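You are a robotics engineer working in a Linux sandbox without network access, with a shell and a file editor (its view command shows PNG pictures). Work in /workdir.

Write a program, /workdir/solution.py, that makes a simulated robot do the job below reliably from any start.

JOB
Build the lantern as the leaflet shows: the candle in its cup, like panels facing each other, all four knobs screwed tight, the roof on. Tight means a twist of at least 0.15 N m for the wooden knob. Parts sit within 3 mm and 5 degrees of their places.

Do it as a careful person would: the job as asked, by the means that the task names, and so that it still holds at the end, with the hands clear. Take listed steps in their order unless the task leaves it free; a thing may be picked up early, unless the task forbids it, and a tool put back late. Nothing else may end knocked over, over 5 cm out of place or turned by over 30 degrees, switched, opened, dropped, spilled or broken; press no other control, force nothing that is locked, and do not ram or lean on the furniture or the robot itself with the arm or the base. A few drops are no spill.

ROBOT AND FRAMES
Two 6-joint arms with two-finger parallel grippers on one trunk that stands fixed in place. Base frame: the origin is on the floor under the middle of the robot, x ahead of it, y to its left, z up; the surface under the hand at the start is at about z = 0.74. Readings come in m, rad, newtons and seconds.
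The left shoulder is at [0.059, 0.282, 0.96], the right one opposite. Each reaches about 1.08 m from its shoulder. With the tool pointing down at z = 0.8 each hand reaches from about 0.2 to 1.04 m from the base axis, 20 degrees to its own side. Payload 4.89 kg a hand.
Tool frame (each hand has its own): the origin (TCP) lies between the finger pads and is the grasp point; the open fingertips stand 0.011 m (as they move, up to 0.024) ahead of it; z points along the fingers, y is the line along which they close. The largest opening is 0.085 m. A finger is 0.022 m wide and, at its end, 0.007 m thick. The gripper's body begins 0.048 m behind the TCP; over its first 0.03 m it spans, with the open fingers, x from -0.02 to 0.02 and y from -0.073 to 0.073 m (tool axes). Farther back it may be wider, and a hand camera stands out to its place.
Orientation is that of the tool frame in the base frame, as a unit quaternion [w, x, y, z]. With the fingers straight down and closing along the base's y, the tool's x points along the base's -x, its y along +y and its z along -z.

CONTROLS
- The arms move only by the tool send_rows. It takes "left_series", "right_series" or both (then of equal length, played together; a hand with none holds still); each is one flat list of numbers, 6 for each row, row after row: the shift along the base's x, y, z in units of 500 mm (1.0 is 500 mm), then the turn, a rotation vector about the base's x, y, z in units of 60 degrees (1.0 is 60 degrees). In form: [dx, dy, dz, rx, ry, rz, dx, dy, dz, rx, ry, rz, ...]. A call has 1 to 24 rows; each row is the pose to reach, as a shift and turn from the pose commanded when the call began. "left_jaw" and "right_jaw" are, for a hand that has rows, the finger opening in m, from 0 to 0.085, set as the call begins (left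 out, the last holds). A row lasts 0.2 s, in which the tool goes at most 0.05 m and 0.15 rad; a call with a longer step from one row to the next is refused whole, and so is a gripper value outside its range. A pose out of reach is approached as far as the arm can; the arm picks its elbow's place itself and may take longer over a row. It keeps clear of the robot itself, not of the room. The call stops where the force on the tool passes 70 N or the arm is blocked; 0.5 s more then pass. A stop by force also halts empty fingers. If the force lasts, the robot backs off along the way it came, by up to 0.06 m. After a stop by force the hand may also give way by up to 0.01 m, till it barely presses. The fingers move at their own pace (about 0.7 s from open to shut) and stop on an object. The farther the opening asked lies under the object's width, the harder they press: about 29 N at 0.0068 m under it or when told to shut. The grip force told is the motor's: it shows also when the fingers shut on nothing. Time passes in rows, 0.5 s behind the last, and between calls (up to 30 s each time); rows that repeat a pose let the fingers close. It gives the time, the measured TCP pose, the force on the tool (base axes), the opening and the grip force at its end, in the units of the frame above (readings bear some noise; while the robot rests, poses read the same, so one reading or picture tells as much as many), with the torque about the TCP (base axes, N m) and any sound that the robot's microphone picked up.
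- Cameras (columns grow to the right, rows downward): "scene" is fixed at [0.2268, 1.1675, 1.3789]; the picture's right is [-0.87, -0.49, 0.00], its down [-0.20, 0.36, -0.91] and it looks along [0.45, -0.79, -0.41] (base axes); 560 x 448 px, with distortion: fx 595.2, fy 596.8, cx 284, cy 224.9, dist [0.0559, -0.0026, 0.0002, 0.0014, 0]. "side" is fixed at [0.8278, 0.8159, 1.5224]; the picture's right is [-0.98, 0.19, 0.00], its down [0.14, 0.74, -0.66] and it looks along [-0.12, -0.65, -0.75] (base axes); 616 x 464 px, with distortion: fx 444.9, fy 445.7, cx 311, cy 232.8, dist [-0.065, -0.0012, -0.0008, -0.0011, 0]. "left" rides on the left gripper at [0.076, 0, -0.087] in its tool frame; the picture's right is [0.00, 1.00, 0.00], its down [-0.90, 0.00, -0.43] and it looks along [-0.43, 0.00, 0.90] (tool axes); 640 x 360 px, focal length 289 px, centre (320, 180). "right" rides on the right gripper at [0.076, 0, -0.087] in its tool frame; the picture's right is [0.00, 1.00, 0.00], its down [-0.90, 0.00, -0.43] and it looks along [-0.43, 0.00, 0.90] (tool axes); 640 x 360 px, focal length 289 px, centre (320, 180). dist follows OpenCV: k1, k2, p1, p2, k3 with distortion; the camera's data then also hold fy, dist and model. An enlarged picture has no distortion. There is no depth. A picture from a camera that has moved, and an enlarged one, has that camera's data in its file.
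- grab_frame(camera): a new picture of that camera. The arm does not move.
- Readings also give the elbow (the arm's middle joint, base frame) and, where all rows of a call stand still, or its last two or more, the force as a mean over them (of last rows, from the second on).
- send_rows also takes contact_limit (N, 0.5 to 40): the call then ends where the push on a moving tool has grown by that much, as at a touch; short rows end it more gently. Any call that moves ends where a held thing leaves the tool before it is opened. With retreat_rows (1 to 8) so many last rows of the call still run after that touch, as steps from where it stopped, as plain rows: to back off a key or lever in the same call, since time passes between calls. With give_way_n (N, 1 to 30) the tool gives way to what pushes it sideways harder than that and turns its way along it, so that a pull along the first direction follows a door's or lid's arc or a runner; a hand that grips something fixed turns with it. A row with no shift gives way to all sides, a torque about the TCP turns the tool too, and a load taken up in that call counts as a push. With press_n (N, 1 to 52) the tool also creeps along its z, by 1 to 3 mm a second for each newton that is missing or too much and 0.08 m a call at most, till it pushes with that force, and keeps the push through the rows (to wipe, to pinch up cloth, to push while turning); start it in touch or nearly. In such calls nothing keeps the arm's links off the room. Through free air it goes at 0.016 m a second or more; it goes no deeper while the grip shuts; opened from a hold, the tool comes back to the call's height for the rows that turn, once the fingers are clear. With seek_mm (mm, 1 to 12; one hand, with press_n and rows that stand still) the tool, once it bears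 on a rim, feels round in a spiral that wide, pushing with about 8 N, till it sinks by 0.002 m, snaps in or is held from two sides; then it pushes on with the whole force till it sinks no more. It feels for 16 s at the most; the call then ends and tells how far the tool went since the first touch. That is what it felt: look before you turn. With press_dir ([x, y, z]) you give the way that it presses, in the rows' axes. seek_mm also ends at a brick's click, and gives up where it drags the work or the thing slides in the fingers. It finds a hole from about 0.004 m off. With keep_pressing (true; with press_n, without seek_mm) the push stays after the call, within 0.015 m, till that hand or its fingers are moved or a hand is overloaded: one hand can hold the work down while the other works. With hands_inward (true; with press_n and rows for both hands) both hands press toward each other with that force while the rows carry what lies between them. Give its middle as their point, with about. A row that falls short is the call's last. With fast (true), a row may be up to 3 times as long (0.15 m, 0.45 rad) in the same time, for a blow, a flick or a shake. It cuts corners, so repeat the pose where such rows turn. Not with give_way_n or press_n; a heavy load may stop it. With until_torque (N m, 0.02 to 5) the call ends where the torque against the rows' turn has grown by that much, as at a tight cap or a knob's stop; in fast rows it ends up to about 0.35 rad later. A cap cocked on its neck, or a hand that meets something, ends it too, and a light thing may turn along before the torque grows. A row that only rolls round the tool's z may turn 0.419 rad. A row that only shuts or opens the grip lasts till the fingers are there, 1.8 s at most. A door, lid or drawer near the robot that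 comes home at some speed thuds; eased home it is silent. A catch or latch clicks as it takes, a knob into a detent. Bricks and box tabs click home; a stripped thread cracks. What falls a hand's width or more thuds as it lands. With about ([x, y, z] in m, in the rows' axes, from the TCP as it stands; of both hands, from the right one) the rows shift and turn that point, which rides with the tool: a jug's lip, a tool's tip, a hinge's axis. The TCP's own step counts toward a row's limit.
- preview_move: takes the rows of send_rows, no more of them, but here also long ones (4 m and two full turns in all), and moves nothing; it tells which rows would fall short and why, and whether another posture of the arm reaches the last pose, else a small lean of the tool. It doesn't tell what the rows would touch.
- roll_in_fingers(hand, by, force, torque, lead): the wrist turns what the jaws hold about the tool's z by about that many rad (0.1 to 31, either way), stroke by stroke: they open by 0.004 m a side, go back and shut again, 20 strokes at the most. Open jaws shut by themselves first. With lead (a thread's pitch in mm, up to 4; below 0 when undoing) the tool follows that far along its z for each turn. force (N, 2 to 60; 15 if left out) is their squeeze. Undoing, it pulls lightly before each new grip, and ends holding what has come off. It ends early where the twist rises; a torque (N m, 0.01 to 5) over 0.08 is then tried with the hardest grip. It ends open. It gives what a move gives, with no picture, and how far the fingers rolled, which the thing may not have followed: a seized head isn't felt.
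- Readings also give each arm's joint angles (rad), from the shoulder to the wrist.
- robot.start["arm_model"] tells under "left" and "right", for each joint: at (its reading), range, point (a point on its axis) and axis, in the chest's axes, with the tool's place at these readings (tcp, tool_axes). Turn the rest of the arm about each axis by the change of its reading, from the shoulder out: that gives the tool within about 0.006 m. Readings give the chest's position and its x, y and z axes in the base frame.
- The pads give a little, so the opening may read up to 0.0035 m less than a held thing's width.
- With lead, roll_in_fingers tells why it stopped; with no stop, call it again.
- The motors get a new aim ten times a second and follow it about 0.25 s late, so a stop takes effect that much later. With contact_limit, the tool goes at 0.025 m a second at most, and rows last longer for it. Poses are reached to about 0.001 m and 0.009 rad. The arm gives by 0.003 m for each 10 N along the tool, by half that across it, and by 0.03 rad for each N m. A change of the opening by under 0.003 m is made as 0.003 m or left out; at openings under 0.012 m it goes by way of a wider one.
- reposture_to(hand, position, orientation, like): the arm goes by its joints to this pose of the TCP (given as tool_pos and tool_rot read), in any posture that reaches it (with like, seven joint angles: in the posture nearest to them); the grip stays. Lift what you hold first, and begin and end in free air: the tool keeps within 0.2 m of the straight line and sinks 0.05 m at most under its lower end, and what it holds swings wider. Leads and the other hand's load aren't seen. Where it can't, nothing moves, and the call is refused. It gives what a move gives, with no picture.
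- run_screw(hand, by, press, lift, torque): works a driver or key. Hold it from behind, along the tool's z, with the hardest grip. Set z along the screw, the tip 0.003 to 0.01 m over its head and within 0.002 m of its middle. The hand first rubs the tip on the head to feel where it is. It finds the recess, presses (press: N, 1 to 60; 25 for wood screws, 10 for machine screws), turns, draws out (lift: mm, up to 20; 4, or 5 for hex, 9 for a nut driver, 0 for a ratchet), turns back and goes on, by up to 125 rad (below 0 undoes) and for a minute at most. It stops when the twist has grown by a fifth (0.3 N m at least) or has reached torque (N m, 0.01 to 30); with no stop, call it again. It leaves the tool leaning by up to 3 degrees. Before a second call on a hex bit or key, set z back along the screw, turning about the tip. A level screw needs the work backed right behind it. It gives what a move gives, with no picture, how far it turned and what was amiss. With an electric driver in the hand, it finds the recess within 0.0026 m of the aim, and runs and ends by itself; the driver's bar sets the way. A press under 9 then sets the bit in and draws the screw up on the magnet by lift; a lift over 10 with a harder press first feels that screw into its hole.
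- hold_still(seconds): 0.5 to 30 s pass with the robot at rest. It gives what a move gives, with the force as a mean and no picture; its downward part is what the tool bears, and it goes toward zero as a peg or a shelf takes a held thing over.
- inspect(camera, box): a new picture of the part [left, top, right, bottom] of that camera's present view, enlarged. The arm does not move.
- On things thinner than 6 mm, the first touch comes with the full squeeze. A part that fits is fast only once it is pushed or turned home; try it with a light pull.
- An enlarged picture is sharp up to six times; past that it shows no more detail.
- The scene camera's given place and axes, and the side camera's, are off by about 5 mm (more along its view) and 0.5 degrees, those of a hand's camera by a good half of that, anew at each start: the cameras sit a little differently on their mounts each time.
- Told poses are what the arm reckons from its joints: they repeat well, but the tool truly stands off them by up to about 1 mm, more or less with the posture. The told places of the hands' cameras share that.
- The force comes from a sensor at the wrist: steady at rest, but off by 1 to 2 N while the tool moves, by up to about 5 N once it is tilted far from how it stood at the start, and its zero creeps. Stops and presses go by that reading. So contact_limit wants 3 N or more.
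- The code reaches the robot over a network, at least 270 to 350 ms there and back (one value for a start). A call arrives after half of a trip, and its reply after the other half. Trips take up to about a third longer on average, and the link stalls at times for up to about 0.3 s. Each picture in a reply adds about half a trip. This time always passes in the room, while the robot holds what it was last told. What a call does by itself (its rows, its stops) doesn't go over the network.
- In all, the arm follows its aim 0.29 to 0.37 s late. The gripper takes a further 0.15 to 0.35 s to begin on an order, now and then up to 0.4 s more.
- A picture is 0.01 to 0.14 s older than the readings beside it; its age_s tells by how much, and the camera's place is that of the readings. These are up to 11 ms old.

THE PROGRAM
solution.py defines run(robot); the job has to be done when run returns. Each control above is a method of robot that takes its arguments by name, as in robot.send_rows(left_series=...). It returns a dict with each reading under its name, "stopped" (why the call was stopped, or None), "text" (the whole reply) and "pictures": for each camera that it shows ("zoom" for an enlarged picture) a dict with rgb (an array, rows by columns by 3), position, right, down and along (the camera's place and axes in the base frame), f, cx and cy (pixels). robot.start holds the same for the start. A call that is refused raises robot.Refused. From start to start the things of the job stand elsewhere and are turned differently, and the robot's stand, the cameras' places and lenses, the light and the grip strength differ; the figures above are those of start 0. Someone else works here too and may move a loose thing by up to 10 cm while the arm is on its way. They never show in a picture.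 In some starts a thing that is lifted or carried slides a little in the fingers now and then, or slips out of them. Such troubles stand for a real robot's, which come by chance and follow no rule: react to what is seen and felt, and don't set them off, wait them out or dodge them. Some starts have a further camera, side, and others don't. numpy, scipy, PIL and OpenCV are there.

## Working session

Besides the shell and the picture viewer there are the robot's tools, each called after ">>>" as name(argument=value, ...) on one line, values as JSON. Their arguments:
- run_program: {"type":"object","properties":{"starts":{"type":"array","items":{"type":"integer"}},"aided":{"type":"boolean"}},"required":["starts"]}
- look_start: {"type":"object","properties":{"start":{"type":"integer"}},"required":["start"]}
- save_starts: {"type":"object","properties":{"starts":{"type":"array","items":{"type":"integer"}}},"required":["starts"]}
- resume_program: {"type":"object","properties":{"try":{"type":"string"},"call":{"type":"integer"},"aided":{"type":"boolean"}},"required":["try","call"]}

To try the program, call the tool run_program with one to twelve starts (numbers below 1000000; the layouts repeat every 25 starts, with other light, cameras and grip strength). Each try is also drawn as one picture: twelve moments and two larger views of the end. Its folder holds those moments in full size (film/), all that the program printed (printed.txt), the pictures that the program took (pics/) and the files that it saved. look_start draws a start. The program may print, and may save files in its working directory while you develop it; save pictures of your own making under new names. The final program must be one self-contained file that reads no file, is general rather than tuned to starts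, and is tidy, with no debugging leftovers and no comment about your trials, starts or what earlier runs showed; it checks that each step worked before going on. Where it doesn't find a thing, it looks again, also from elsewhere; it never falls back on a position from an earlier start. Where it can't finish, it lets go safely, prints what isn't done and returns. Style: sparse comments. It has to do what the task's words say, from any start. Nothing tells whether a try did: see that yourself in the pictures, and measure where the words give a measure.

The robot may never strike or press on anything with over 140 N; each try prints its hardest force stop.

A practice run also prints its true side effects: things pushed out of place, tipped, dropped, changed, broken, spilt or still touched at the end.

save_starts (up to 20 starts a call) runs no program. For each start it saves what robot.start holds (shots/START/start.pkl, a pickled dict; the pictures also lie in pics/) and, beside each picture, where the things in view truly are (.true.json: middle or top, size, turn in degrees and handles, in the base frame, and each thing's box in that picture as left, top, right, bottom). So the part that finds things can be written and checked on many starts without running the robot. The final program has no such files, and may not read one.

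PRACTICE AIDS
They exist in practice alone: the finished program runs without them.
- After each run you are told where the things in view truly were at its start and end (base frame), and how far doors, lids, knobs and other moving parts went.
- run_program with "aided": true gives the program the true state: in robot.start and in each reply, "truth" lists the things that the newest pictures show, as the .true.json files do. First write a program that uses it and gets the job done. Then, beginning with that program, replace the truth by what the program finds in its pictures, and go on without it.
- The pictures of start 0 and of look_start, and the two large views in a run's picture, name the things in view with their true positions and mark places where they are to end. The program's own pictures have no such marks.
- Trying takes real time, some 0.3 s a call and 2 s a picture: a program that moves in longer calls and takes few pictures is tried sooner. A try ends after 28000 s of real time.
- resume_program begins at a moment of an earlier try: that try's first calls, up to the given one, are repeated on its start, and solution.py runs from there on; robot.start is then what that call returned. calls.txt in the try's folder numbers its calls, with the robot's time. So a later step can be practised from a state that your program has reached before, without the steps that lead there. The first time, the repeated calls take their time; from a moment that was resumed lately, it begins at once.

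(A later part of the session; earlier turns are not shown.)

```bash
cd /workdir && cat src/g_job.py
```

```text
# ---------------------------------------------------------------- the job

PARKING = np.array([0.45, 0.42, 1.1])
# Where the left hand looks from: x, y, its turn and its forward tilt in degrees.
LOOKOUTS = ((0.62, 0.40, 0, 0), (0.80, 0.50, -70, 0), (0.80, 0.30, -70, 0), (0.77, 0.10, -70, 0), (0.78, 0.12, 0, 35),
            (0.77, 0.05, 70, 0), (0.80, 0.25, 70, 0), (0.82, 0.45, 70, 0), (0.80, 0.42, -20, 35))
SLID = np.array([0.004, 0.002, 0.008, 0.01, 0.01, 0.02])
SWUNG = np.array([0.008, 0.002, 0.008, 0.02, 0.08, 0.02])
IN_PLACE = np.array([0.001, 0.001, 0.0006, 0.002, 0.002, 0.01])
SEATED = np.array([0.002, 0.002, 0.003, 0.01, 0.01, 0.05])
TIGHT, THREAD_PITCH, KNOB_HOLD = 0.25, 1.0, 0.031
SURE, LIKELY = 0.36, 0.26
SETBACKS = 4

POST_FOOT = BOARD - 4
FRAME_FOOT = POST_FOOT + POST_LENGTH
FRAME_TOP = FRAME_FOOT + FRAME_HEIGHT
SIDES = [rot_z(k * np.pi / 2) @ site(0, RODS[0, 1], BOARD) for k in range(4)]
# For each kind, in the leaflet's order: its seats in the base's frame, how far above a seat (mm) it meets a rim,
# and the kind that it fits into.
Step = collections.namedtuple("Step", "seats rims host")
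STEPS = {CUP: Step([site(z=BOARD - 4)], [4], BASE),
         CANDLE: Step([site(z=BOARD)], [14], CUP),
         POST: Step([site(x, y, POST_FOOT) for x, y in RODS], [ROD_TOP - POST_FOOT, 4], BASE),
         ARCHED: Step(SIDES, [FRAME_FOOT - BOARD], POST),
         CROSSED: Step(SIDES, [FRAME_FOOT - BOARD], POST),
         FRAME: Step([site(z=FRAME_FOOT)], [ROD_TOP - FRAME_FOOT], BASE),
         KNOB: Step([site(x, y, FRAME_TOP) for x, y in RODS], [ROD_TOP - FRAME_TOP], BASE),
         ROOF: Step([site(z=FRAME_TOP - 7)], [7], FRAME)}
PROBES = sorted(box(range(-2, 3), range(-2, 3), [0]) * MM, key=norm)[:13]
GROOVE_PROBES = box([0], (0, 0.5, -0.5, 1, -1), [0]) * MM


def leeway(rim):
    """How far a part's height may be misjudged before it is unclear on which side of a rim it is."""
    return np.clip(0.6 * rim, 2.4 * MM, 7.5 * MM)


class GivingUp(Exception):
    """The job cannot be finished."""


class Builder:
    def __init__(self, robot):
        self.robot = robot
        self.hands = [Hand(robot, name) for name in HANDS]
        self.calibrated = set()
        self.scene = Scene()
        self.rounds = -1
        self.last_seen = []

    # ------------------------------------------------ getting about

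    def park(self, hand):
        goal = shift(*PARKING * hand.mirror) @ DOWN
        if norm(goal[:3, 3] - hand.pose[:3, 3]) > 0.02:
            self.drive(hand, goal)

    def drive(self, hand, goal, jaw=None):
        load = (hand.held.shape, hand.grip) if hand.held else None
        opening = hand.opening if jaw is None else max(jaw, hand.opening)
        poses = self.scene.route(hand, hand.pose, goal, opening, self.scene.bodies(hand.held), load,
                                 careful=bool(load))
        if not poses:
            raise Trouble(f"the {hand.name} hand finds no clear way")
        hand.move(poses, jaw=jaw)

    def travel(self, hand, goal, jaw=None):
        for other in self.hands:
            if other is not hand:
                self.park(other)
        self.drive(hand, goal, jaw)

    # ------------------------------------------------ looking

    def look_round(self, sway):
        views = []
        for hand in self.hands:
            for x, y, turn, tilt in LOOKOUTS:
                self.travel(hand, shift(x - 0.02 * abs(sway), y * hand.side, 1.05)
                            @ rot_z((turn + 25 * sway) * hand.side * DEG) @ rot_y(-tilt * DEG) @ DOWN, WIDE_OPEN)
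                views.append(hand.look())
                if hand not in self.calibrated and hand.calibrate():
                    self.calibrated.add(hand)
        return views

    def survey(self):
        """Finds the base and everything that is not built in yet."""
        for _ in range(3):
            self.rounds += 1
            missing = self.take_stock(Survey(self.look_round((self.rounds + 1) % 3 - 1)))
            if not missing:
                return
            print("Not found yet:", ", ".join(missing))
        if missing != [LEAFLET.name]:
            raise GivingUp("the " + " and the ".join(missing) + " cannot be found")

    def take_stock(self, survey):
        """Rebuilds the scene from a survey; gives the names of what is missing."""
        scene = self.scene
        scene.corners = survey.corners if scene.corners is None else scene.corners
        self.last_seen += scene.loose(*STEPS)
        built = scene.built(*STEPS)
        scene.things = scene.all(LEAFLET, RACK) + (scene.all(BASE) + built if built else [])
        if built:
            views = clear_views(survey.views, scene.base.pose[:3, 3], [], 12) or survey.views
            self.measure_lantern(views[::-1][:8], 0.11, 45 * DEG, least=0.2)
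        kinds = LEAFLET, BASE, RACK, ARCHED, CROSSED, FRAME, ROOF, CUP, POST, CANDLE, KNOB
        for look, least in ((self.standing, SURE), (self.on_lantern, SURE), (self.toppled, SURE), (self.perched, LIKELY)):
            for kind in filter(scene.lacks, kinds):
                found, survey.candidates[kind] = survey.candidates[kind] + look(survey, kind), []
                for merit, thing in sorted(found, key=lambda pair: -pair[0]):
                    if scene.lacks(kind) and scene.has_room_for(thing):
                        if merit > least:
                            scene.things.append(thing)
                        else:
                            survey.candidates[kind].append((merit, thing))
                        if merit > 0.1: dbg('  found', kind.name, thing.pose, look.__name__, round(merit, 2))  # dbg
        missing = list(filter(scene.lacks, kinds))
        self.last_seen = [thing for thing in self.last_seen if thing.kind in missing]
        return [kind.name for kind in missing]

    def standing(self, survey, kind):
        """Things that may be of this kind and stand as at the start, each with its score."""
        scene = self.scene
        if kind is RACK:
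            return [(np.mean([0] + [merit for merit, _ in self.panels_in(survey, fit.pose)]) + 0.1, Thing(kind, fit.pose))
                    for fit in survey.search(FULL_RACK, FULL_RACK.upright, scene.bodies(), 6)]
        if kind in PANELS:
            return [pair for rack in scene.all(RACK) for pair in self.panels_in(survey, rack.pose) if pair[1].kind is kind]
        return [(fit.score, Thing(kind, fit.pose))
                for fit in survey.search(kind, kind.upright, scene.bodies(), 3 + 2 * scene.lacks(kind))]

    def on_lantern(self, survey, kind):
        """The same for the open seats, if it is this kind's turn."""
        scene, found = self.scene, []
        if scene.all(BASE) and kind is next((due for due in STEPS if len(scene.built(due)) < due.count), None):
            for seat in self.open_seats(kind)[::len(kind.turns)]:
                views = clear_views(survey.views, (scene.base.pose @ seat)[:3, 3] + kind.shape.height * UP, []) or survey.views
                fit, seated = self.fit_seat(views, kind, seat, scene.bodies())
                thing = Thing(kind, fit.pose, PERCHED)
                if seated or kind is KNOB:
                    scene.seat(thing, seat, fit.pose)
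                found.append((score(views, kind, fit, scene.bodies()) - 0.08, thing))
        return found

    def toppled(self, survey, kind):
        """The same for things that have fallen on the table."""
        ways = [(kind, kind.upright), (FLAT[kind], FLAT[kind].tipped)] if kind in PANELS else [(kind, kind.tipped)]
        return [(fit.score, Thing(form, fit.pose))
                for form, rests in ways for fit in survey.search(form, rests, self.scene.bodies(), 6)]

    def perched(self, survey, kind):
        """The same for things that have come to rest on others, near where they were last or may be now."""
        hints = [lost for lost in self.last_seen[::-1] if lost.kind is kind
                 and all(norm(lost.pose[:3, 3] - twin.pose[:3, 3]) > 0.01 for twin in self.scene.all(kind))][:1]
        hints += [thing for _, thing in survey.candidates[kind] if hints and thing.spread is RESTING][:1]
        return [(fit.score, Thing(form, fit.pose, PERCHED)) for hint in hints for form in {kind, FLAT.get(kind, kind)}
                for fit in survey.search_near(form, apply(hint.pose, hint.shape.middle), self.scene.bodies())]

    def panels_in(self, survey, rack):
        """For each slot of a rack, the panel that suits it best and its score."""
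        found = []
        for slot in SLOTS:
            others = [body for body in self.scene.bodies() if body[0] is not ARCHED.shape and body[0] is not RACK.shape]
            others += [(RACK.shape, rack)] + [(ARCHED.shape, rack @ other) for other in SLOTS if other is not slot]
            views = clear_views(survey.views, (rack @ slot @ site(z=PANEL_HEIGHT))[:3, 3], others)
            if views:
                fit = locate(views, ARCHED.shape, rack @ slot, 3 * MM, 0, others)
                match, kind = max(((colour_match(views, kind, fit.pose, others), kind) for kind in PANELS),
                                  key=lambda pair: pair[0])
                dbg('  slot', kind.name, fit.pose, round(fit.quality, 2), round(match, 2))  # dbg
                found.append((1.25 * fit.quality * np.sqrt(match), Thing(kind, fit.pose)))
        return found

    def surroundings(self, *without):
        """All that may hide something, held things included."""
        return (self.scene.bodies(*without, *(hand.held for hand in self.hands))
                + [(hand.held.shape, hand.pose @ hand.grip) for hand in self.hands if hand.held])

    def measure(self, views, thing, reach=6 * MM, swing=4 * DEG):
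        """Finds a thing anew near where it was; tells how far it was off."""
        others = self.surroundings(thing)
        swing *= bool(thing.shape.period) or thing.fallen
        fit = locate(views, thing.shape, thing.pose, reach, swing, others, thing.spread)
        change = offset(thing.pose, fit.pose)
        dbg('  measure', thing.kind.name, fit.pose, change, 'q %.2f n %d' % (fit.quality, fit.count))  # dbg
        dbg_draw('measure', views, [(thing.shape, fit.pose)], others)  # dbg
        if fit.quality < (0.3 if norm(change[:3]) < 2.5 * MM else 0.45) or fit.count < 25:
            raise Trouble(f"the {thing.kind.name} is not where it was")
        self.scene.put(thing, fit.pose)
        return norm(change[:3]) + norm(change[3:]) * max(0.04, thing.shape.radius)

    def measure_lantern(self, views, reach=5 * MM, swing=2 * DEG, slack=0.0, least=0.28):
        """Finds the base anew, with all that is built on it; a shift under slack is put down to a poor view."""
        scene = self.scene
        parts = scene.built(FRAME, KNOB, ROOF) or scene.built(*STEPS)
        whole = joined([(BASE.shape, np.eye(4))] + [(part.shape, part.seat) for part in parts])
        others = self.surroundings(scene.base, *parts)
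        upright = shift(*scene.base.pose[:2, 3], TABLE) @ rot_z(heading(scene.base.pose))
        fit = locate(views, whole, upright, reach, swing, others)
        change = norm(fit.pose[:2, 3] - upright[:2, 3])
        dbg('  lantern', fit.pose, offset(scene.base.pose, fit.pose), 'q %.2f n %d' % (fit.quality, fit.count))  # dbg
        dbg_draw('lantern', views, [(whole, fit.pose)], others)  # dbg
        if fit.quality < least + 0.1 * (change > 2.5 * MM) or fit.count < 25:
            raise Trouble("the lantern is not where it was")
        if change > slack:
            scene.put(scene.base, fit.pose)

    def measure_grip(self, hand, views):
        """Finds how the held thing sits in the fingers."""
        thing, views = hand.held, [view.in_tool() for view in views]
        slid = [Fit(views, thing.shape, shift(x * MM, 0, z * MM) @ hand.grip, SLID, reach=1.2 * MM, prior=hand.grip)
                for x in (-2.3, 0, 2.3) for z in range(-12, 13, 2)]
        fit = max(slid, key=lambda fit: fit.quality - 0.04 * (norm(offset(hand.grip, fit.pose)[:3]) > 2.5 * MM))
        swings = [rot_y(angle * DEG) @ hand.grip for angle in range(-20, 21, 2)]
        swung = best_guess(views, thing.shape, swings, grid(14 * MM, MM, (1, 0, 0), (0, 0, 1)), MM, [])[0]
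        swung = Fit(views, thing.shape, swung, SWUNG)
        if swung.quality > 1.15 * fit.quality:
            fit = swung
        dbg('  grip', thing.kind.name, offset(hand.grip, fit.pose), 'q %.2f %.2f n %d' % (fit.quality, swung.quality, fit.count))  # dbg
        dbg_draw('grip', views[::-1], [(thing.shape, fit.pose)], [])  # dbg
        if fit.quality > 0.25:
            hand.grip = fit.pose

    # ------------------------------------------------ taking and setting down

    def close_in(self, hand, thing, grasp, opening):
        """Goes over a thing and looks at it; tells whether it lies as was thought."""
        self.travel(hand, self.scene.standoff(hand, thing, grasp), opening)
        swing = thing.shape.period / 2 if thing.kind is KNOB else 4 * DEG
        return self.measure([hand.look()], thing, swing=swing) < 4 * MM

    def take(self, hand, thing, grasp, lift=LIFT):
        goal = thing.pose @ grasp
        hand.move(line(hand.pose, goal, 0.01), contact_limit=6)
        hand.set_jaw(0)
        dbg('  width', hand.opening)  # dbg
        if not -4.5 * MM < hand.opening - thing.form.width < (5 if thing.fallen else 2.5) * MM:
            raise Trouble(f"the fingers did not get the {thing.kind.name}")
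        hand.held, hand.grip = thing, inv(hand.pose) @ thing.pose
        centred = inv(grasp)
        hand.grip = moved(hand.grip, offset(hand.grip, centred) * [0, 1, 0, 1, 0, 1])
        hand.move(line(hand.pose, raised(hand.pose, lift), 0.008))

    def release(self, hand, rise):
        thing = hand.held
        self.scene.put(thing, hand.pose @ hand.grip)
        hand.held = None
        hand.set_jaw(thing.form.width + 0.009)
        if thing.form is not thing.kind:
            hand.move(line(hand.pose, hand.pose @ shift(z=-0.016), 0.005))
        hand.move(line(hand.pose, hand.pulled_in(raised(hand.pose, rise)), 0.02))

    def set_down(self, hand, target):
        """Puts the held thing on the table, or a panel back into the rack."""
        thing = hand.held
        rims = [RACK_DEPTH] if thing.kind in PANELS and lowest(thing.shape, target) > TABLE + 3 * MM else []
        self.travel(hand, hand.pulled_in(raised(target @ inv(hand.grip), 0.03 + sum(rims) * MM)))
        self.measure_grip(hand, [hand.look()])
        hand.move(line(hand.pose, raised(target @ inv(hand.grip), 0.022 + sum(rims) * MM), 0.008, 0.04))
        hand.square_up(target @ inv(hand.grip))
        self.slide_in(hand, target, rims)
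        self.release(hand, 0.05)
        self.scene.put(thing, target)
        if not thing.fallen:
            thing.form = thing.kind

    def carry(self, thing, planner):
        """Picks a thing up by the planner's choice, planning anew if a close look shows it lying otherwise."""
        for _ in range(4):
            plan = planner()
< truncated lines 275-305 >
...=thing.form.tipped[0][0], turns=[turn])
        return plan

    # ------------------------------------------------ the base

    def position_base(self):
        """Draws the base to where both hands can work on it, clearing its way first."""
        scene = self.scene
        for _ in range(20):
            base = scene.base
            if scene.stretch(self.hands, np.r_[base.pose[:2, 3], heading(base.pose)]) < 0.6:
                return
            pull = scene.plan_base(self.hands)
            if not pull:
                return
            hand, grasp, poses, way, blockers = pull
            dbg('base', hand.name, base.pose @ grasp, poses[0], poses[-1], way[-1], [b.kind.name for b in blockers])  # dbg
            if blockers:
                plan = self.carry(blockers[0], lambda: self.plan_aside(blockers[0], [(base.shape, T) for T in way]))
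                self.set_down(plan.hand, plan.target)
            elif self.close_in(hand, base, grasp, 0.022):
                self.take(hand, base, grasp, 0.008)
                hand.move([raised(T @ grasp, 0.008) for T in subdivided(poses, 0.008)])
                hand.move(line(hand.pose, poses[-1] @ grasp, 0.002))
                self.release(hand, 0.07)
                scene.put(base, poses[-1])
                self.measure([hand.look()], base, 0.03, 20 * DEG)

    # ------------------------------------------------ building in

    def open_seats(self, kind):
        seats = STEPS[kind].seats
        rivals = self.scene.built(*(PANELS if kind in PANELS else [kind]))
        free = [S for S in seats if all(norm(S[:2, 3] - other.seat[:2, 3]) > 0.02 for other in rivals)]
        if kind in PANELS:
            for twin in self.scene.built(kind):
                free = [S for S in free if norm(S[:2, 3] + twin.seat[:2, 3]) < 0.02]
        return [S @ turn for S in free for turn in kind.turns]

    def hover(self, kind):
        return (STEPS[kind].rims[0] + 26) * MM

    def plan_building(self, thing):
        targets = [self.scene.base.pose @ seat for seat in self.open_seats(thing.kind)]
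        return self.scene.plan(self.hands, thing, targets, self.hover(thing.kind), upright=thing.kind is KNOB)

    def build_in(self, kind):
        """Takes one more part of this kind to its seat, by way of the table where one move won't do."""
        scene = self.scene
        loose = sorted(scene.loose(kind), key=lambda t: min(norm(t.pose[:2, 3] - h.shoulder[:2]) for h in self.hands))
        if not loose:
            raise Trouble(f"no {kind.name} is found")
        thing = loose[0]
        thing.moves += 1
        if thing.moves > 5:
            raise Trouble(f"the {kind.name} cannot be brought to the lantern")
        rehearsal = kind is FRAME and thing.spread is RESTING and self.plan_building(thing)
        if rehearsal:
            # The held frame hides the lantern from the hand's camera.
            self.travel(rehearsal.hand, raised(rehearsal.target @ rehearsal.grasp, rehearsal.hover))
            self.measure_lantern([rehearsal.hand.look()])
        plan = self.carry(thing, lambda: self.plan_righting(thing) if thing.fallen else (
            self.plan_building(thing) or self.plan_aside(thing, then=lambda: self.plan_building(thing))))
        if lowest(thing.shape, plan.target) < TABLE + 0.01:
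            thing.spread = RESTING
            self.set_down(plan.hand, plan.target)
        else:
            self.insert(plan.hand, inv(scene.base.pose) @ plan.target)

    def aim(self, hand, seat):
        """Looks at the held part and at what it fits into; gives the pose where the part is to sit."""
        scene, thing = self.scene, hand.held
        step = STEPS[thing.kind]
        hand.move([hand.pose])
        wide = hand.look()
        rim, held = raised(scene.base.pose @ seat, step.rims[0] * MM), hand.pose @ hand.grip
        foot = thing.shape.vertices * [1, 1, 0]
        near = [hand.close_up(wide, np.vstack([apply(rim, foot), apply(held, thing.shape.vertices)]))]
        if thing.kind in PANELS:
            corner = foot[norm(apply(held, foot) - wide.camera[:3, 3]).argmin()] + square(0.04, 0)
            near.append(hand.close_up(wide, np.vstack([apply(rim, corner), apply(held, corner)])))
        self.measure_grip(hand, near)
        self.measure_lantern([wide], slack=3.5 * MM * (thing.kind is FRAME))
        hosts = [scene.base] if step.host is BASE else [
            part for part in scene.built(step.host) if norm(part.seat[:2, 3] - seat[:2, 3]) < 0.08]
        shape = joined([(host.shape, inv(scene.base.pose) @ host.pose) for host in hosts])
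        fit = Fit(near, shape, scene.base.pose, IN_PLACE, self.surroundings(*hosts), 1.2 * MM)
        dbg('  near', offset(scene.base.pose @ seat, fit.pose @ seat), 'q %.2f n %d' % (fit.quality, fit.count))  # dbg
        dbg_draw('near', near[::-1], [(shape, fit.pose)], self.surroundings(*hosts))  # dbg
        return (fit.pose if fit.quality > 0.3 else scene.base.pose) @ seat

    def pass_rim(self, hand, target, rim):
        """Lowers the held part past a rim, trying a step to each side where it bears on it; tells whether it is in."""
        def height():
            return (hand.pose @ hand.grip)[2, 3] - target[2, 3]

        def over(probe, level):
            return (target[:3, 3] + level * UP + hand.pose[:3, :3] @ probe * [1, 1, 0]
                    - hand.pose[:3, :3] @ hand.grip[:3, 3])

        level = rim + 3 * MM
        for probe in GROOVE_PROBES if hand.held.kind in PANELS else PROBES:
            if height() < level - MM:
                hand.creep(hand.pose[:3, 3] + (level - height()) * UP, 2 * MM, 15)
            hand.creep(over(probe, level), 6 * MM, 9)
            dbg('  over', offset(target, hand.pose @ hand.grip))  # dbg
            hand.creep(over(probe, rim - 11 * MM), limit=6)
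            dbg('  probe', probe / MM, 'below rim %.1f' % ((rim - height()) / MM), 'ok' if height() < rim - leeway(rim) else 'no')  # dbg
            if height() < rim - leeway(rim):
                return True
            level = max(height(), rim) + 3.5 * MM
        return False

    def lower(self, hand, target, limit):
        """Lowers the held part straight down till it is borne; gives its height over the target."""
        for step, above in ((6 * MM, 5 * MM), (MM, -8 * MM)):
            drop = (hand.pose @ hand.grip)[2, 3] - target[2, 3] - above
            if drop > 0 and not hand.creep(hand.pose[:3, 3] - drop * UP, step, limit):
                break
        dbg('  lowered', offset(target, hand.pose @ hand.grip))  # dbg
        return (hand.pose @ hand.grip)[2, 3] - target[2, 3]

    def slide_in(self, hand, target, rims):
        """Brings the held part past the rims and down to the target, easing it where it jams; tells whether it is home."""
        free = hand.force
        if not all(self.pass_rim(hand, target, rim * MM) for rim in rims):
            return False
        if rims and rims[-1] < 8:
            return True
        least, stuck = np.inf, 0
        while stuck < 4:
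            height = self.lower(hand, target, 7 + 3 * stuck)
            if height < (8 if stuck else 3) * MM:
                return True
            stuck = 1 + stuck * (height > least - 4 * MM)
            least = min(least, height)
            push = (hand.force - free) * [1, 1, 0]
            hand.creep(hand.pose[:3, 3] + 2 * MM * UP + (norm(push) > 1.2) * MM * push / max(norm(push), 1), limit=20)
        return False

    def insert(self, hand, seat):
        scene, thing = self.scene, hand.held
        kind, hover = thing.kind, self.hover(thing.kind)
        for twist in (0, 0.4, -0.4, 0, 0.7, -0.7):
            self.travel(hand, raised(scene.base.pose @ seat @ inv(hand.grip), hover))
            target = self.aim(hand, seat) @ rot_z(twist * DEG)
            if kind is KNOB:
                self.screw(hand, target)
                break
            if not kind.shape.period:
                target = target @ rot_z(heading(inv(target) @ hand.pose @ hand.grip))
            hand.square_up(target @ inv(hand.grip))
            if self.slide_in(hand, target, STEPS[kind].rims):
                self.release(hand, 0.05)
                break
            self.withdraw(hand, target[2, 3] + hover - (hand.pose @ hand.grip)[2, 3])
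        else:
            raise Trouble(f"the {kind.name} does not go in")
        self.check_seat(hand, thing, seat)

    def screw(self, hand, target):
        """Sets the held knob on its rod and turns it down till it is tight."""
        tip = raised(target, STEPS[KNOB].rims[0] * MM)
        for level in (12 * MM, 5 * MM):
            hand.creep(tip[:3, 3] + level * UP - hand.pose[:3, :3] @ hand.grip[:3, 3], 6 * MM)
        self.lower(hand, tip, 4)
        knob, hand.held = hand.held, None
        self.scene.put(knob, target)
        self.tighten(hand, knob)

    def tighten(self, hand, knob):
        """Turns the knob between the fingers till the wrist feels the twist, setting the hand square on it in between."""
        start = hand.pose
        for turn in (10, 31, 31, 31, 31):
            hand.note(self.robot.roll_in_fingers(hand=hand.name, by=turn, force=15, torque=TIGHT, lead=THREAD_PITCH))
            dbg(hand, 'roll', offset(knob.pose, hand.pose)[:3].round(4))  # dbg
            slipping = re.search(r"about ([0-9.]+) N m", hand.stopped or "")
            knob.tight = float(slipping[1]) >= 0.8 * TIGHT if slipping else "twist" in (hand.stopped or "")
            if knob.tight:
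                break
            hand.move(line(hand.pose, shift(*knob.pose[:3, 3] + KNOB_HOLD * UP) @ rot_z(heading(hand.pose @ DOWN)) @ DOWN))
        hand.move(line(hand.pose, raised(hand.pose, 0.04), 0.02))
        hand.move(line(hand.pose, raised(start, 0.045)))
        if not knob.tight:
            raise Trouble("a knob does not get tight")

    def retighten(self, knob):
        def grasps():
            return [(hand, shift(*knob.pose[:3, 3] + KNOB_HOLD * UP) @ rot_z(turn * DEG) @ DOWN)
                    for hand in self.hands for turn in (0, 90, -90)]

        choice = np.argmin([hand.strain(raised(T, 0.04)) for hand, T in grasps()])
        hand, T = grasps()[choice]
        self.travel(hand, hand.pulled_in(raised(T, 0.04)), KNOB.width + 0.014)
        self.measure_lantern([hand.look()])
        hand.move(line(hand.pose, grasps()[choice][1], 0.01), contact_limit=6)
        self.tighten(hand, knob)

    def fit_seat(self, views, kind, seat, others):
        """Looks for a part at a seat; gives the fit, and whether it shows the part sitting there."""
        target, rim = self.scene.base.pose @ seat, STEPS[kind].rims[-1] * MM
        swing = kind.shape.period / 2 * (kind is KNOB)
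        fit, high = (locate(views, kind.shape, raised(target, up), 2 * MM, swing, others, SEATED) for up in (0, min(rim, 0.015)))
        fit = high if high.quality > 1.1 * fit.quality else fit
        error = offset(target, fit.pose)
        dbg('  check', kind.name, error, 'q %.2f %.2f n %d' % (fit.quality, high.quality, fit.count))  # dbg
        dbg_draw('check', views[::-1], [(kind.shape, fit.pose)], others)  # dbg
        return fit, (fit.quality > 0.4 and fit.count > 20 and norm(error[:2]) < 3 * MM and error[2] < leeway(rim)
                     and norm(error[3:5]) < 3 * DEG)

    def check_seat(self, hand, thing, seat):
        """Looks whether a part that was let go sits in its place, in doubt from other sides too."""
        scene, above, views = self.scene, hand.pose, []
        for turn in (0, 50, -50):
            goal = hand.pulled_in(moved(above, [0, 0, 0.02, 0, 0, turn * DEG]))
            if turn and np.isfinite(hand.strain(goal)):
                self.travel(hand, goal)
            wide = hand.look()
            views.append(hand.close_up(wide, apply(scene.base.pose @ seat, thing.shape.vertices)))
            thing.seat = seat
            try:
                self.measure_lantern([wide])
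            finally:
                thing.seat = None
            fit, seated = self.fit_seat(views, thing.kind, seat, self.surroundings(thing))
            if seated:
                return scene.seat(thing, seat, fit.pose)
        raise Trouble(f"the {thing.kind.name} does not sit in its place")

    # ------------------------------------------------ the whole

    def withdraw(self, hand, height):
        if height > 0:
            hand.follow(line(hand.pose, hand.pulled_in(raised(hand.pose, height)), 0.01), contact_limit=20)

    def recover(self):
        """Leaves both hands empty and above everything; what is held goes back to where it was taken from."""
        for hand in self.hands:
            if hand.held and hand.held.kind is BASE:
                hand.follow(line(hand.pose, raised(hand.pose, -0.004), 0.002))
                hand.held = None
            if hand.held:
                self.withdraw(hand, CRUISE - lowest(hand.held.shape, hand.pose @ hand.grip))
                self.set_down(hand, hand.held.pose)
            elif lowest(fingers(0), hand.pose) < CRUISE:
                hand.set_jaw(hand.opening + 0.01)
                self.withdraw(hand, CRUISE - lowest(fingers(0), hand.pose))

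    def stand_clear(self):
        """Lets go and parks both hands; what cannot be taken back is lowered onto what lies under it."""
        with contextlib.suppress(Trouble, self.robot.Refused):
            self.recover()
        for hand in self.hands:
            with contextlib.suppress(Trouble, self.robot.Refused):
                if hand.held:
                    self.lower(hand, shift(z=TABLE), 5)
                    self.release(hand, 0.05)
            with contextlib.suppress(Trouble, self.robot.Refused):
                self.park(hand)

    def build(self):
        self.survey()
        if not self.scene.built(POST):
            self.position_base()
        for knob in self.scene.built(KNOB):
            if not knob.tight:
                self.retighten(knob)
        for kind in STEPS:
            while len(self.scene.built(kind)) < kind.count:
                self.build_in(kind)

    def work(self):
        setbacks = 0
        while setbacks < SETBACKS:
            done = len(self.scene.built(*STEPS))
            try:
                self.recover()
                self.build()
                break
            except (Trouble, self.robot.Refused) as trouble:
                print("Setback:", trouble)
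                dbg('SETBACK', trouble)  # dbg
                setbacks = 1 + setbacks * (len(self.scene.built(*STEPS)) == done)
            except GivingUp as reason:
                print("Giving up:", reason)
                break
        self.stand_clear()
        undone = [f"a {kind.name} is not built in" for kind in STEPS if len(self.scene.built(kind)) < kind.count]
        undone += ["a knob is not tight" for knob in self.scene.built(KNOB) if not knob.tight]
        print("Not done: " + "; ".join(undone) if undone else "The lantern is built.")


def run(robot):
    return dbg_run(Builder(robot))  # dbg
    Builder(robot).work()
```

```bash
cd /workdir && sed -n 270,308p src/g_job.py; cat src/e_arm.py
```

```text
    def carry(self, thing, planner):
        """Picks a thing up by the planner's choice, planning anew if a close look shows it lying otherwise."""
        for _ in range(4):
            plan = planner()
            if not plan:
                raise Trouble(f"no way is clear to move the {thing.kind.name}")
            dbg('plan', thing.kind.name, plan.hand.name, thing.pose @ plan.grasp, '->', plan.target @ plan.grasp, round(plan.cost, 2))  # dbg
            if self.close_in(plan.hand, thing, plan.grasp, plan.opening):
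                self.take(plan.hand, thing, plan.grasp)
                return plan
        raise Trouble(f"the {thing.kind.name} is not seen clearly")

    def plan_aside(self, thing, keep_out=(), then=None, rest=np.eye(4), turns=range(0, 360, 15)):
        """A transfer to a free place on the table, from which the next transfer can be planned."""
        scene, start = self.scene, thing.pose
        for spot in scene.free_spots(thing, rest, self.hands, keep_out):
            plan = scene.plan(self.hands, thing, [shift(*spot) @ rot_z(turn * DEG) @ rest for turn in turns], 0.03, patience=100)
            if plan and then:
                thing.pose = plan.target
                plan = then() and plan
                thing.pose = start
            if plan:
                return plan
        return None

    def plan_righting(self, thing):
        """A transfer that stands a fallen thing up, or else one that lays it ready for that."""
        def standing_up():
            x, y, _ = apply(thing.pose, thing.shape.middle)
            targets = [shift(x, y, TABLE) @ rot_z(turn * DEG) for turn in range(0, 360, 15)]
            return self.scene.plan(self.hands, thing, targets, 0.03, patience=50)

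        plan = self.plan_aside(thing)
        for turn in (0, 45, -45, 90, -90):
            plan = plan or self.plan_aside(thing, then=standing_up, rest=thing.form.tipped[0][0], turns=[turn])
        return plan

    # ------------------------------------------------ the base


# ---------------------------------------------------------------- the arms

SHOULDER = np.array([0.06, 0.42, 0.96])
UPPER_ARM, FOREARM, SIDESTEP, WRIST, TOOL = 0.425, 0.392, 0.134, 0.1, 0.2418
DOWN = rot_y(np.pi)
ROW_UNITS = np.array([0.5] * 3 + [60 * DEG] * 3)
WIDE_OPEN = 0.085
TURN_STEP = 0.5 * DEG


class Trouble(Exception):
    """Things are not as they were thought to be."""


class Arm:
    """The geometry of one arm, with the elbow up."""

    def __init__(self, name):
        self.name = name
        self.side = 1 if name == "left" else -1
        self.mirror = np.array([1, self.side, 1])
        self.shoulder = SHOULDER * self.mirror

    def joints(self, T):
        x, z, position = (T[..., :3, k] * self.mirror for k in (0, 2, 3))
        wrist = position - TOOL * z - SHOULDER
        swing = np.arctan2(wrist[..., 1], wrist[..., 0]) + np.arcsin(SIDESTEP / norm(wrist[..., :2]).clip(SIDESTEP))
        ahead = np.stack([np.cos(swing), np.sin(swing), 0 * swing], -1)
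        across = np.cross(UP, ahead)
        link = np.cross(z, across)
        link /= norm(link).clip(1e-9)[..., None]
        out, up = dot(wrist - WRIST * link, ahead), (wrist - WRIST * link)[..., 2]
        elbow = np.arccos(((out ** 2 + up ** 2 - UPPER_ARM ** 2 - FOREARM ** 2) / (2 * UPPER_ARM * FOREARM)).clip(-1, 1))
        lift = np.arctan2(out, up) - np.arctan2(FOREARM * np.sin(elbow), UPPER_ARM + FOREARM * np.cos(elbow))
        return np.stack([swing, lift, elbow, np.arctan2(-link[..., 2], dot(link, ahead)),
                         np.arccos(-dot(z, across).clip(-1, 1)),
                         np.arctan2(-dot(x, np.cross(link, z)), -dot(x, link))], -1)

    def forward(self, joints):
        """The tool's pose, and points along the forearm and wrist."""
        swing, lift, elbow, pitch, bend, roll = joints
        ahead = np.array([np.cos(swing), np.sin(swing), 0])
        across = np.cross(UP, ahead)
        link = np.cos(pitch) * ahead - np.sin(pitch) * UP
        z = np.sin(bend) * np.cross(across, link) - np.cos(bend) * across
        x = -np.cos(roll) * link - np.sin(roll) * np.cross(link, z)
        steps = [SHOULDER + UPPER_ARM * (np.sin(lift) * ahead + np.cos(lift) * UP)]
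        steps += [FOREARM / 8 * (np.sin(lift + elbow) * ahead + np.cos(lift + elbow) * UP)] * 8
        steps += [-SIDESTEP / 3 * across] * 3 + [WRIST / 2 * link] * 2
        points = np.cumsum(steps, axis=0) * self.mirror
        x, z = x * self.mirror, z * self.mirror
        T = np.eye(4)
        T[:3] = np.c_[x, np.cross(z, x), z, points[-1] + TOOL * z]
        return T, points

    def strain(self, T):
        """0 where a pose is easy, about 1 at the end of a joint's range, infinite beyond."""
        _, _, elbow, _, bend, roll = np.moveaxis(self.joints(T), -1, 0)
        strain = ((35 - elbow / DEG).clip(0) / 24) ** 2 + ((np.abs(roll) - 2.0).clip(0) / 1.2) ** 2
        return np.where((elbow > 10 * DEG) & (np.abs(roll) < 2.97) & (np.sin(bend) > 0.35), strain, np.inf)

    def pulled_in(self, T):
        """The pose, drawn toward the shoulder as far as it takes to reach it."""
        inward = (self.shoulder - T[:3, 3]) * [1, 1, 0]
        options = np.array([shift(*(k * 4 * MM * inward / norm(inward))) @ T for k in range(60)])
        return options[np.argmax(self.joints(options)[:, 2] > 14 * DEG)]

    def sweep(self, A, B):
        """Poses on the way from A (left out) to B, with the joints turning evenly."""
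        a, b = self.joints(A), self.joints(B)
        count = int(max(norm(B[:3, 3] - A[:3, 3]) / 0.04, np.abs(b - a).max() / 0.12)) + 1
        while True:
            poses = [self.forward(a + (b - a) * k / count)[0] for k in range(count + 1)]
            if max(norm(offset(P, Q).reshape(2, 3) / [[0.042], [0.125]]).max() for P, Q in zip(poses, poses[1:])) <= 1:
                return poses[1:]
            count += 1 + count // 8


class Hand(Arm):
    """An arm with its gripper and camera; grip is the held thing's pose in the tool frame."""

    def __init__(self, robot, name):
        super().__init__(name)
        self.robot = robot
        self.mount = MOUNT.copy()
        self.held = self.grip = None
        self.note(robot.start)

    def note(self, reply):
        w, x, y, z = reply[f"{self.name}_tool_rot"]
        self.pose = pose(reply[f"{self.name}_tool_pos"], Rotation.from_quat([x, y, z, w]).as_rotvec())
        self.opening = reply[f"{self.name}_grip_width"]
        self.force = np.array(reply[f"{self.name}_force"])
        self.torque = np.array(reply[f"{self.name}_ft_torque"])
        self.stopped = reply["stopped"]
        if self.held and self.opening < self.held.form.width - min(5 * MM, 0.7 * self.held.form.width):
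            lost, self.held = self.held, None
            lost.pose = self.pose @ self.grip
            raise Trouble(f"the {lost.kind.name} slipped out of the fingers")
        return reply

    def follow(self, poses, jaw=None, **options):
        """Moves through the poses; tells whether it got to the end without a stop."""
        if jaw is not None:
            options[f"{self.name}_jaw"] = float(np.clip(jaw, 0, WIDE_OPEN))
        for k in range(0, len(poses), 22):
            rows = np.ravel([offset(self.pose, T) / ROW_UNITS for T in poses[k:k + 22]])
            self.note(self.robot.send_rows(**{f"{self.name}_series": rows.tolist()}, **options))
            dbg(self, 'rows', len(poses[k:k + 22]), options, poses[k:k + 22][-1])  # dbg
            if self.stopped:
                return False
        return True

    def move(self, poses, **options):
        if not self.follow(poses, **options):
            raise Trouble(f"the {self.name} hand was stopped ({self.stopped})")

    def snapped(self, T):
        """The arm only takes whole millimetre steps along the tool's axes: the nearest such place to T's."""
        return self.pose @ shift(*np.round(apply(inv(self.pose), T[:3, 3]) / MM) * MM)

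    def creep(self, position, step=MM, limit=6):
        """Shifts the tool straight to a position in whole steps; tells whether it got there untouched."""
        poses = [self.snapped(T) for T in line(shift(*self.pose[:3, 3]), shift(*position), 1.01 * step)]
        return self.follow(poses, contact_limit=limit)

    def square_up(self, goal):
        """Turns the tool as in goal, in the whole steps that the arm takes."""
        for _ in range(2):
            turn = np.round(offset(np.eye(4), inv(self.pose) @ goal)[3:] / TURN_STEP * 0.9) * TURN_STEP
            if turn.any():
                level = self.pose @ pose(turn=turn)
                self.move(line(self.pose, level, turn=0.04) + [level])

    def set_jaw(self, opening):
        self.follow([self.pose], jaw=opening)

    def view(self, picture):
        return View(picture, self.mount, self.opening)

    def look(self):
        view = self.view(self.robot.grab_frame(camera=self.name)["pictures"][self.name])
        self.pose = view.tool
        return view

    def enlarge(self, box):
        return self.view(self.robot.inspect(camera=self.name, box=[int(v) for v in box])["pictures"]["zoom"])

    def close_up(self, wide, points):
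        """An enlarged picture of these points, from where the wide view was just taken."""
        pixels = wide.project(points).clip(0, wide.size)
        middle, half = (pixels.max(0) + pixels.min(0)) / 2, np.ptp(pixels, axis=0) / 2 + 8
        half = wide.size * np.clip((half / wide.size).max(), 1 / 10, 1 / 2)
        middle = middle.clip(half, wide.size - half)
        return self.enlarge([*(middle - half), *(middle + half)])

    def calibrate(self):
        """Finds the camera's true place from its view of the open fingers; tells whether that worked."""
        group = fit_pads([self.enlarge(box) for box in ((50, 205, 290, 340), (350, 205, 590, 340))])
        dbg('calibrate', self.name, group[0][0].quality)  # dbg
        if group[0][0].quality > 0.65:
            calibrate(self.mount, [group])
        return group[0][0].quality > 0.65
```

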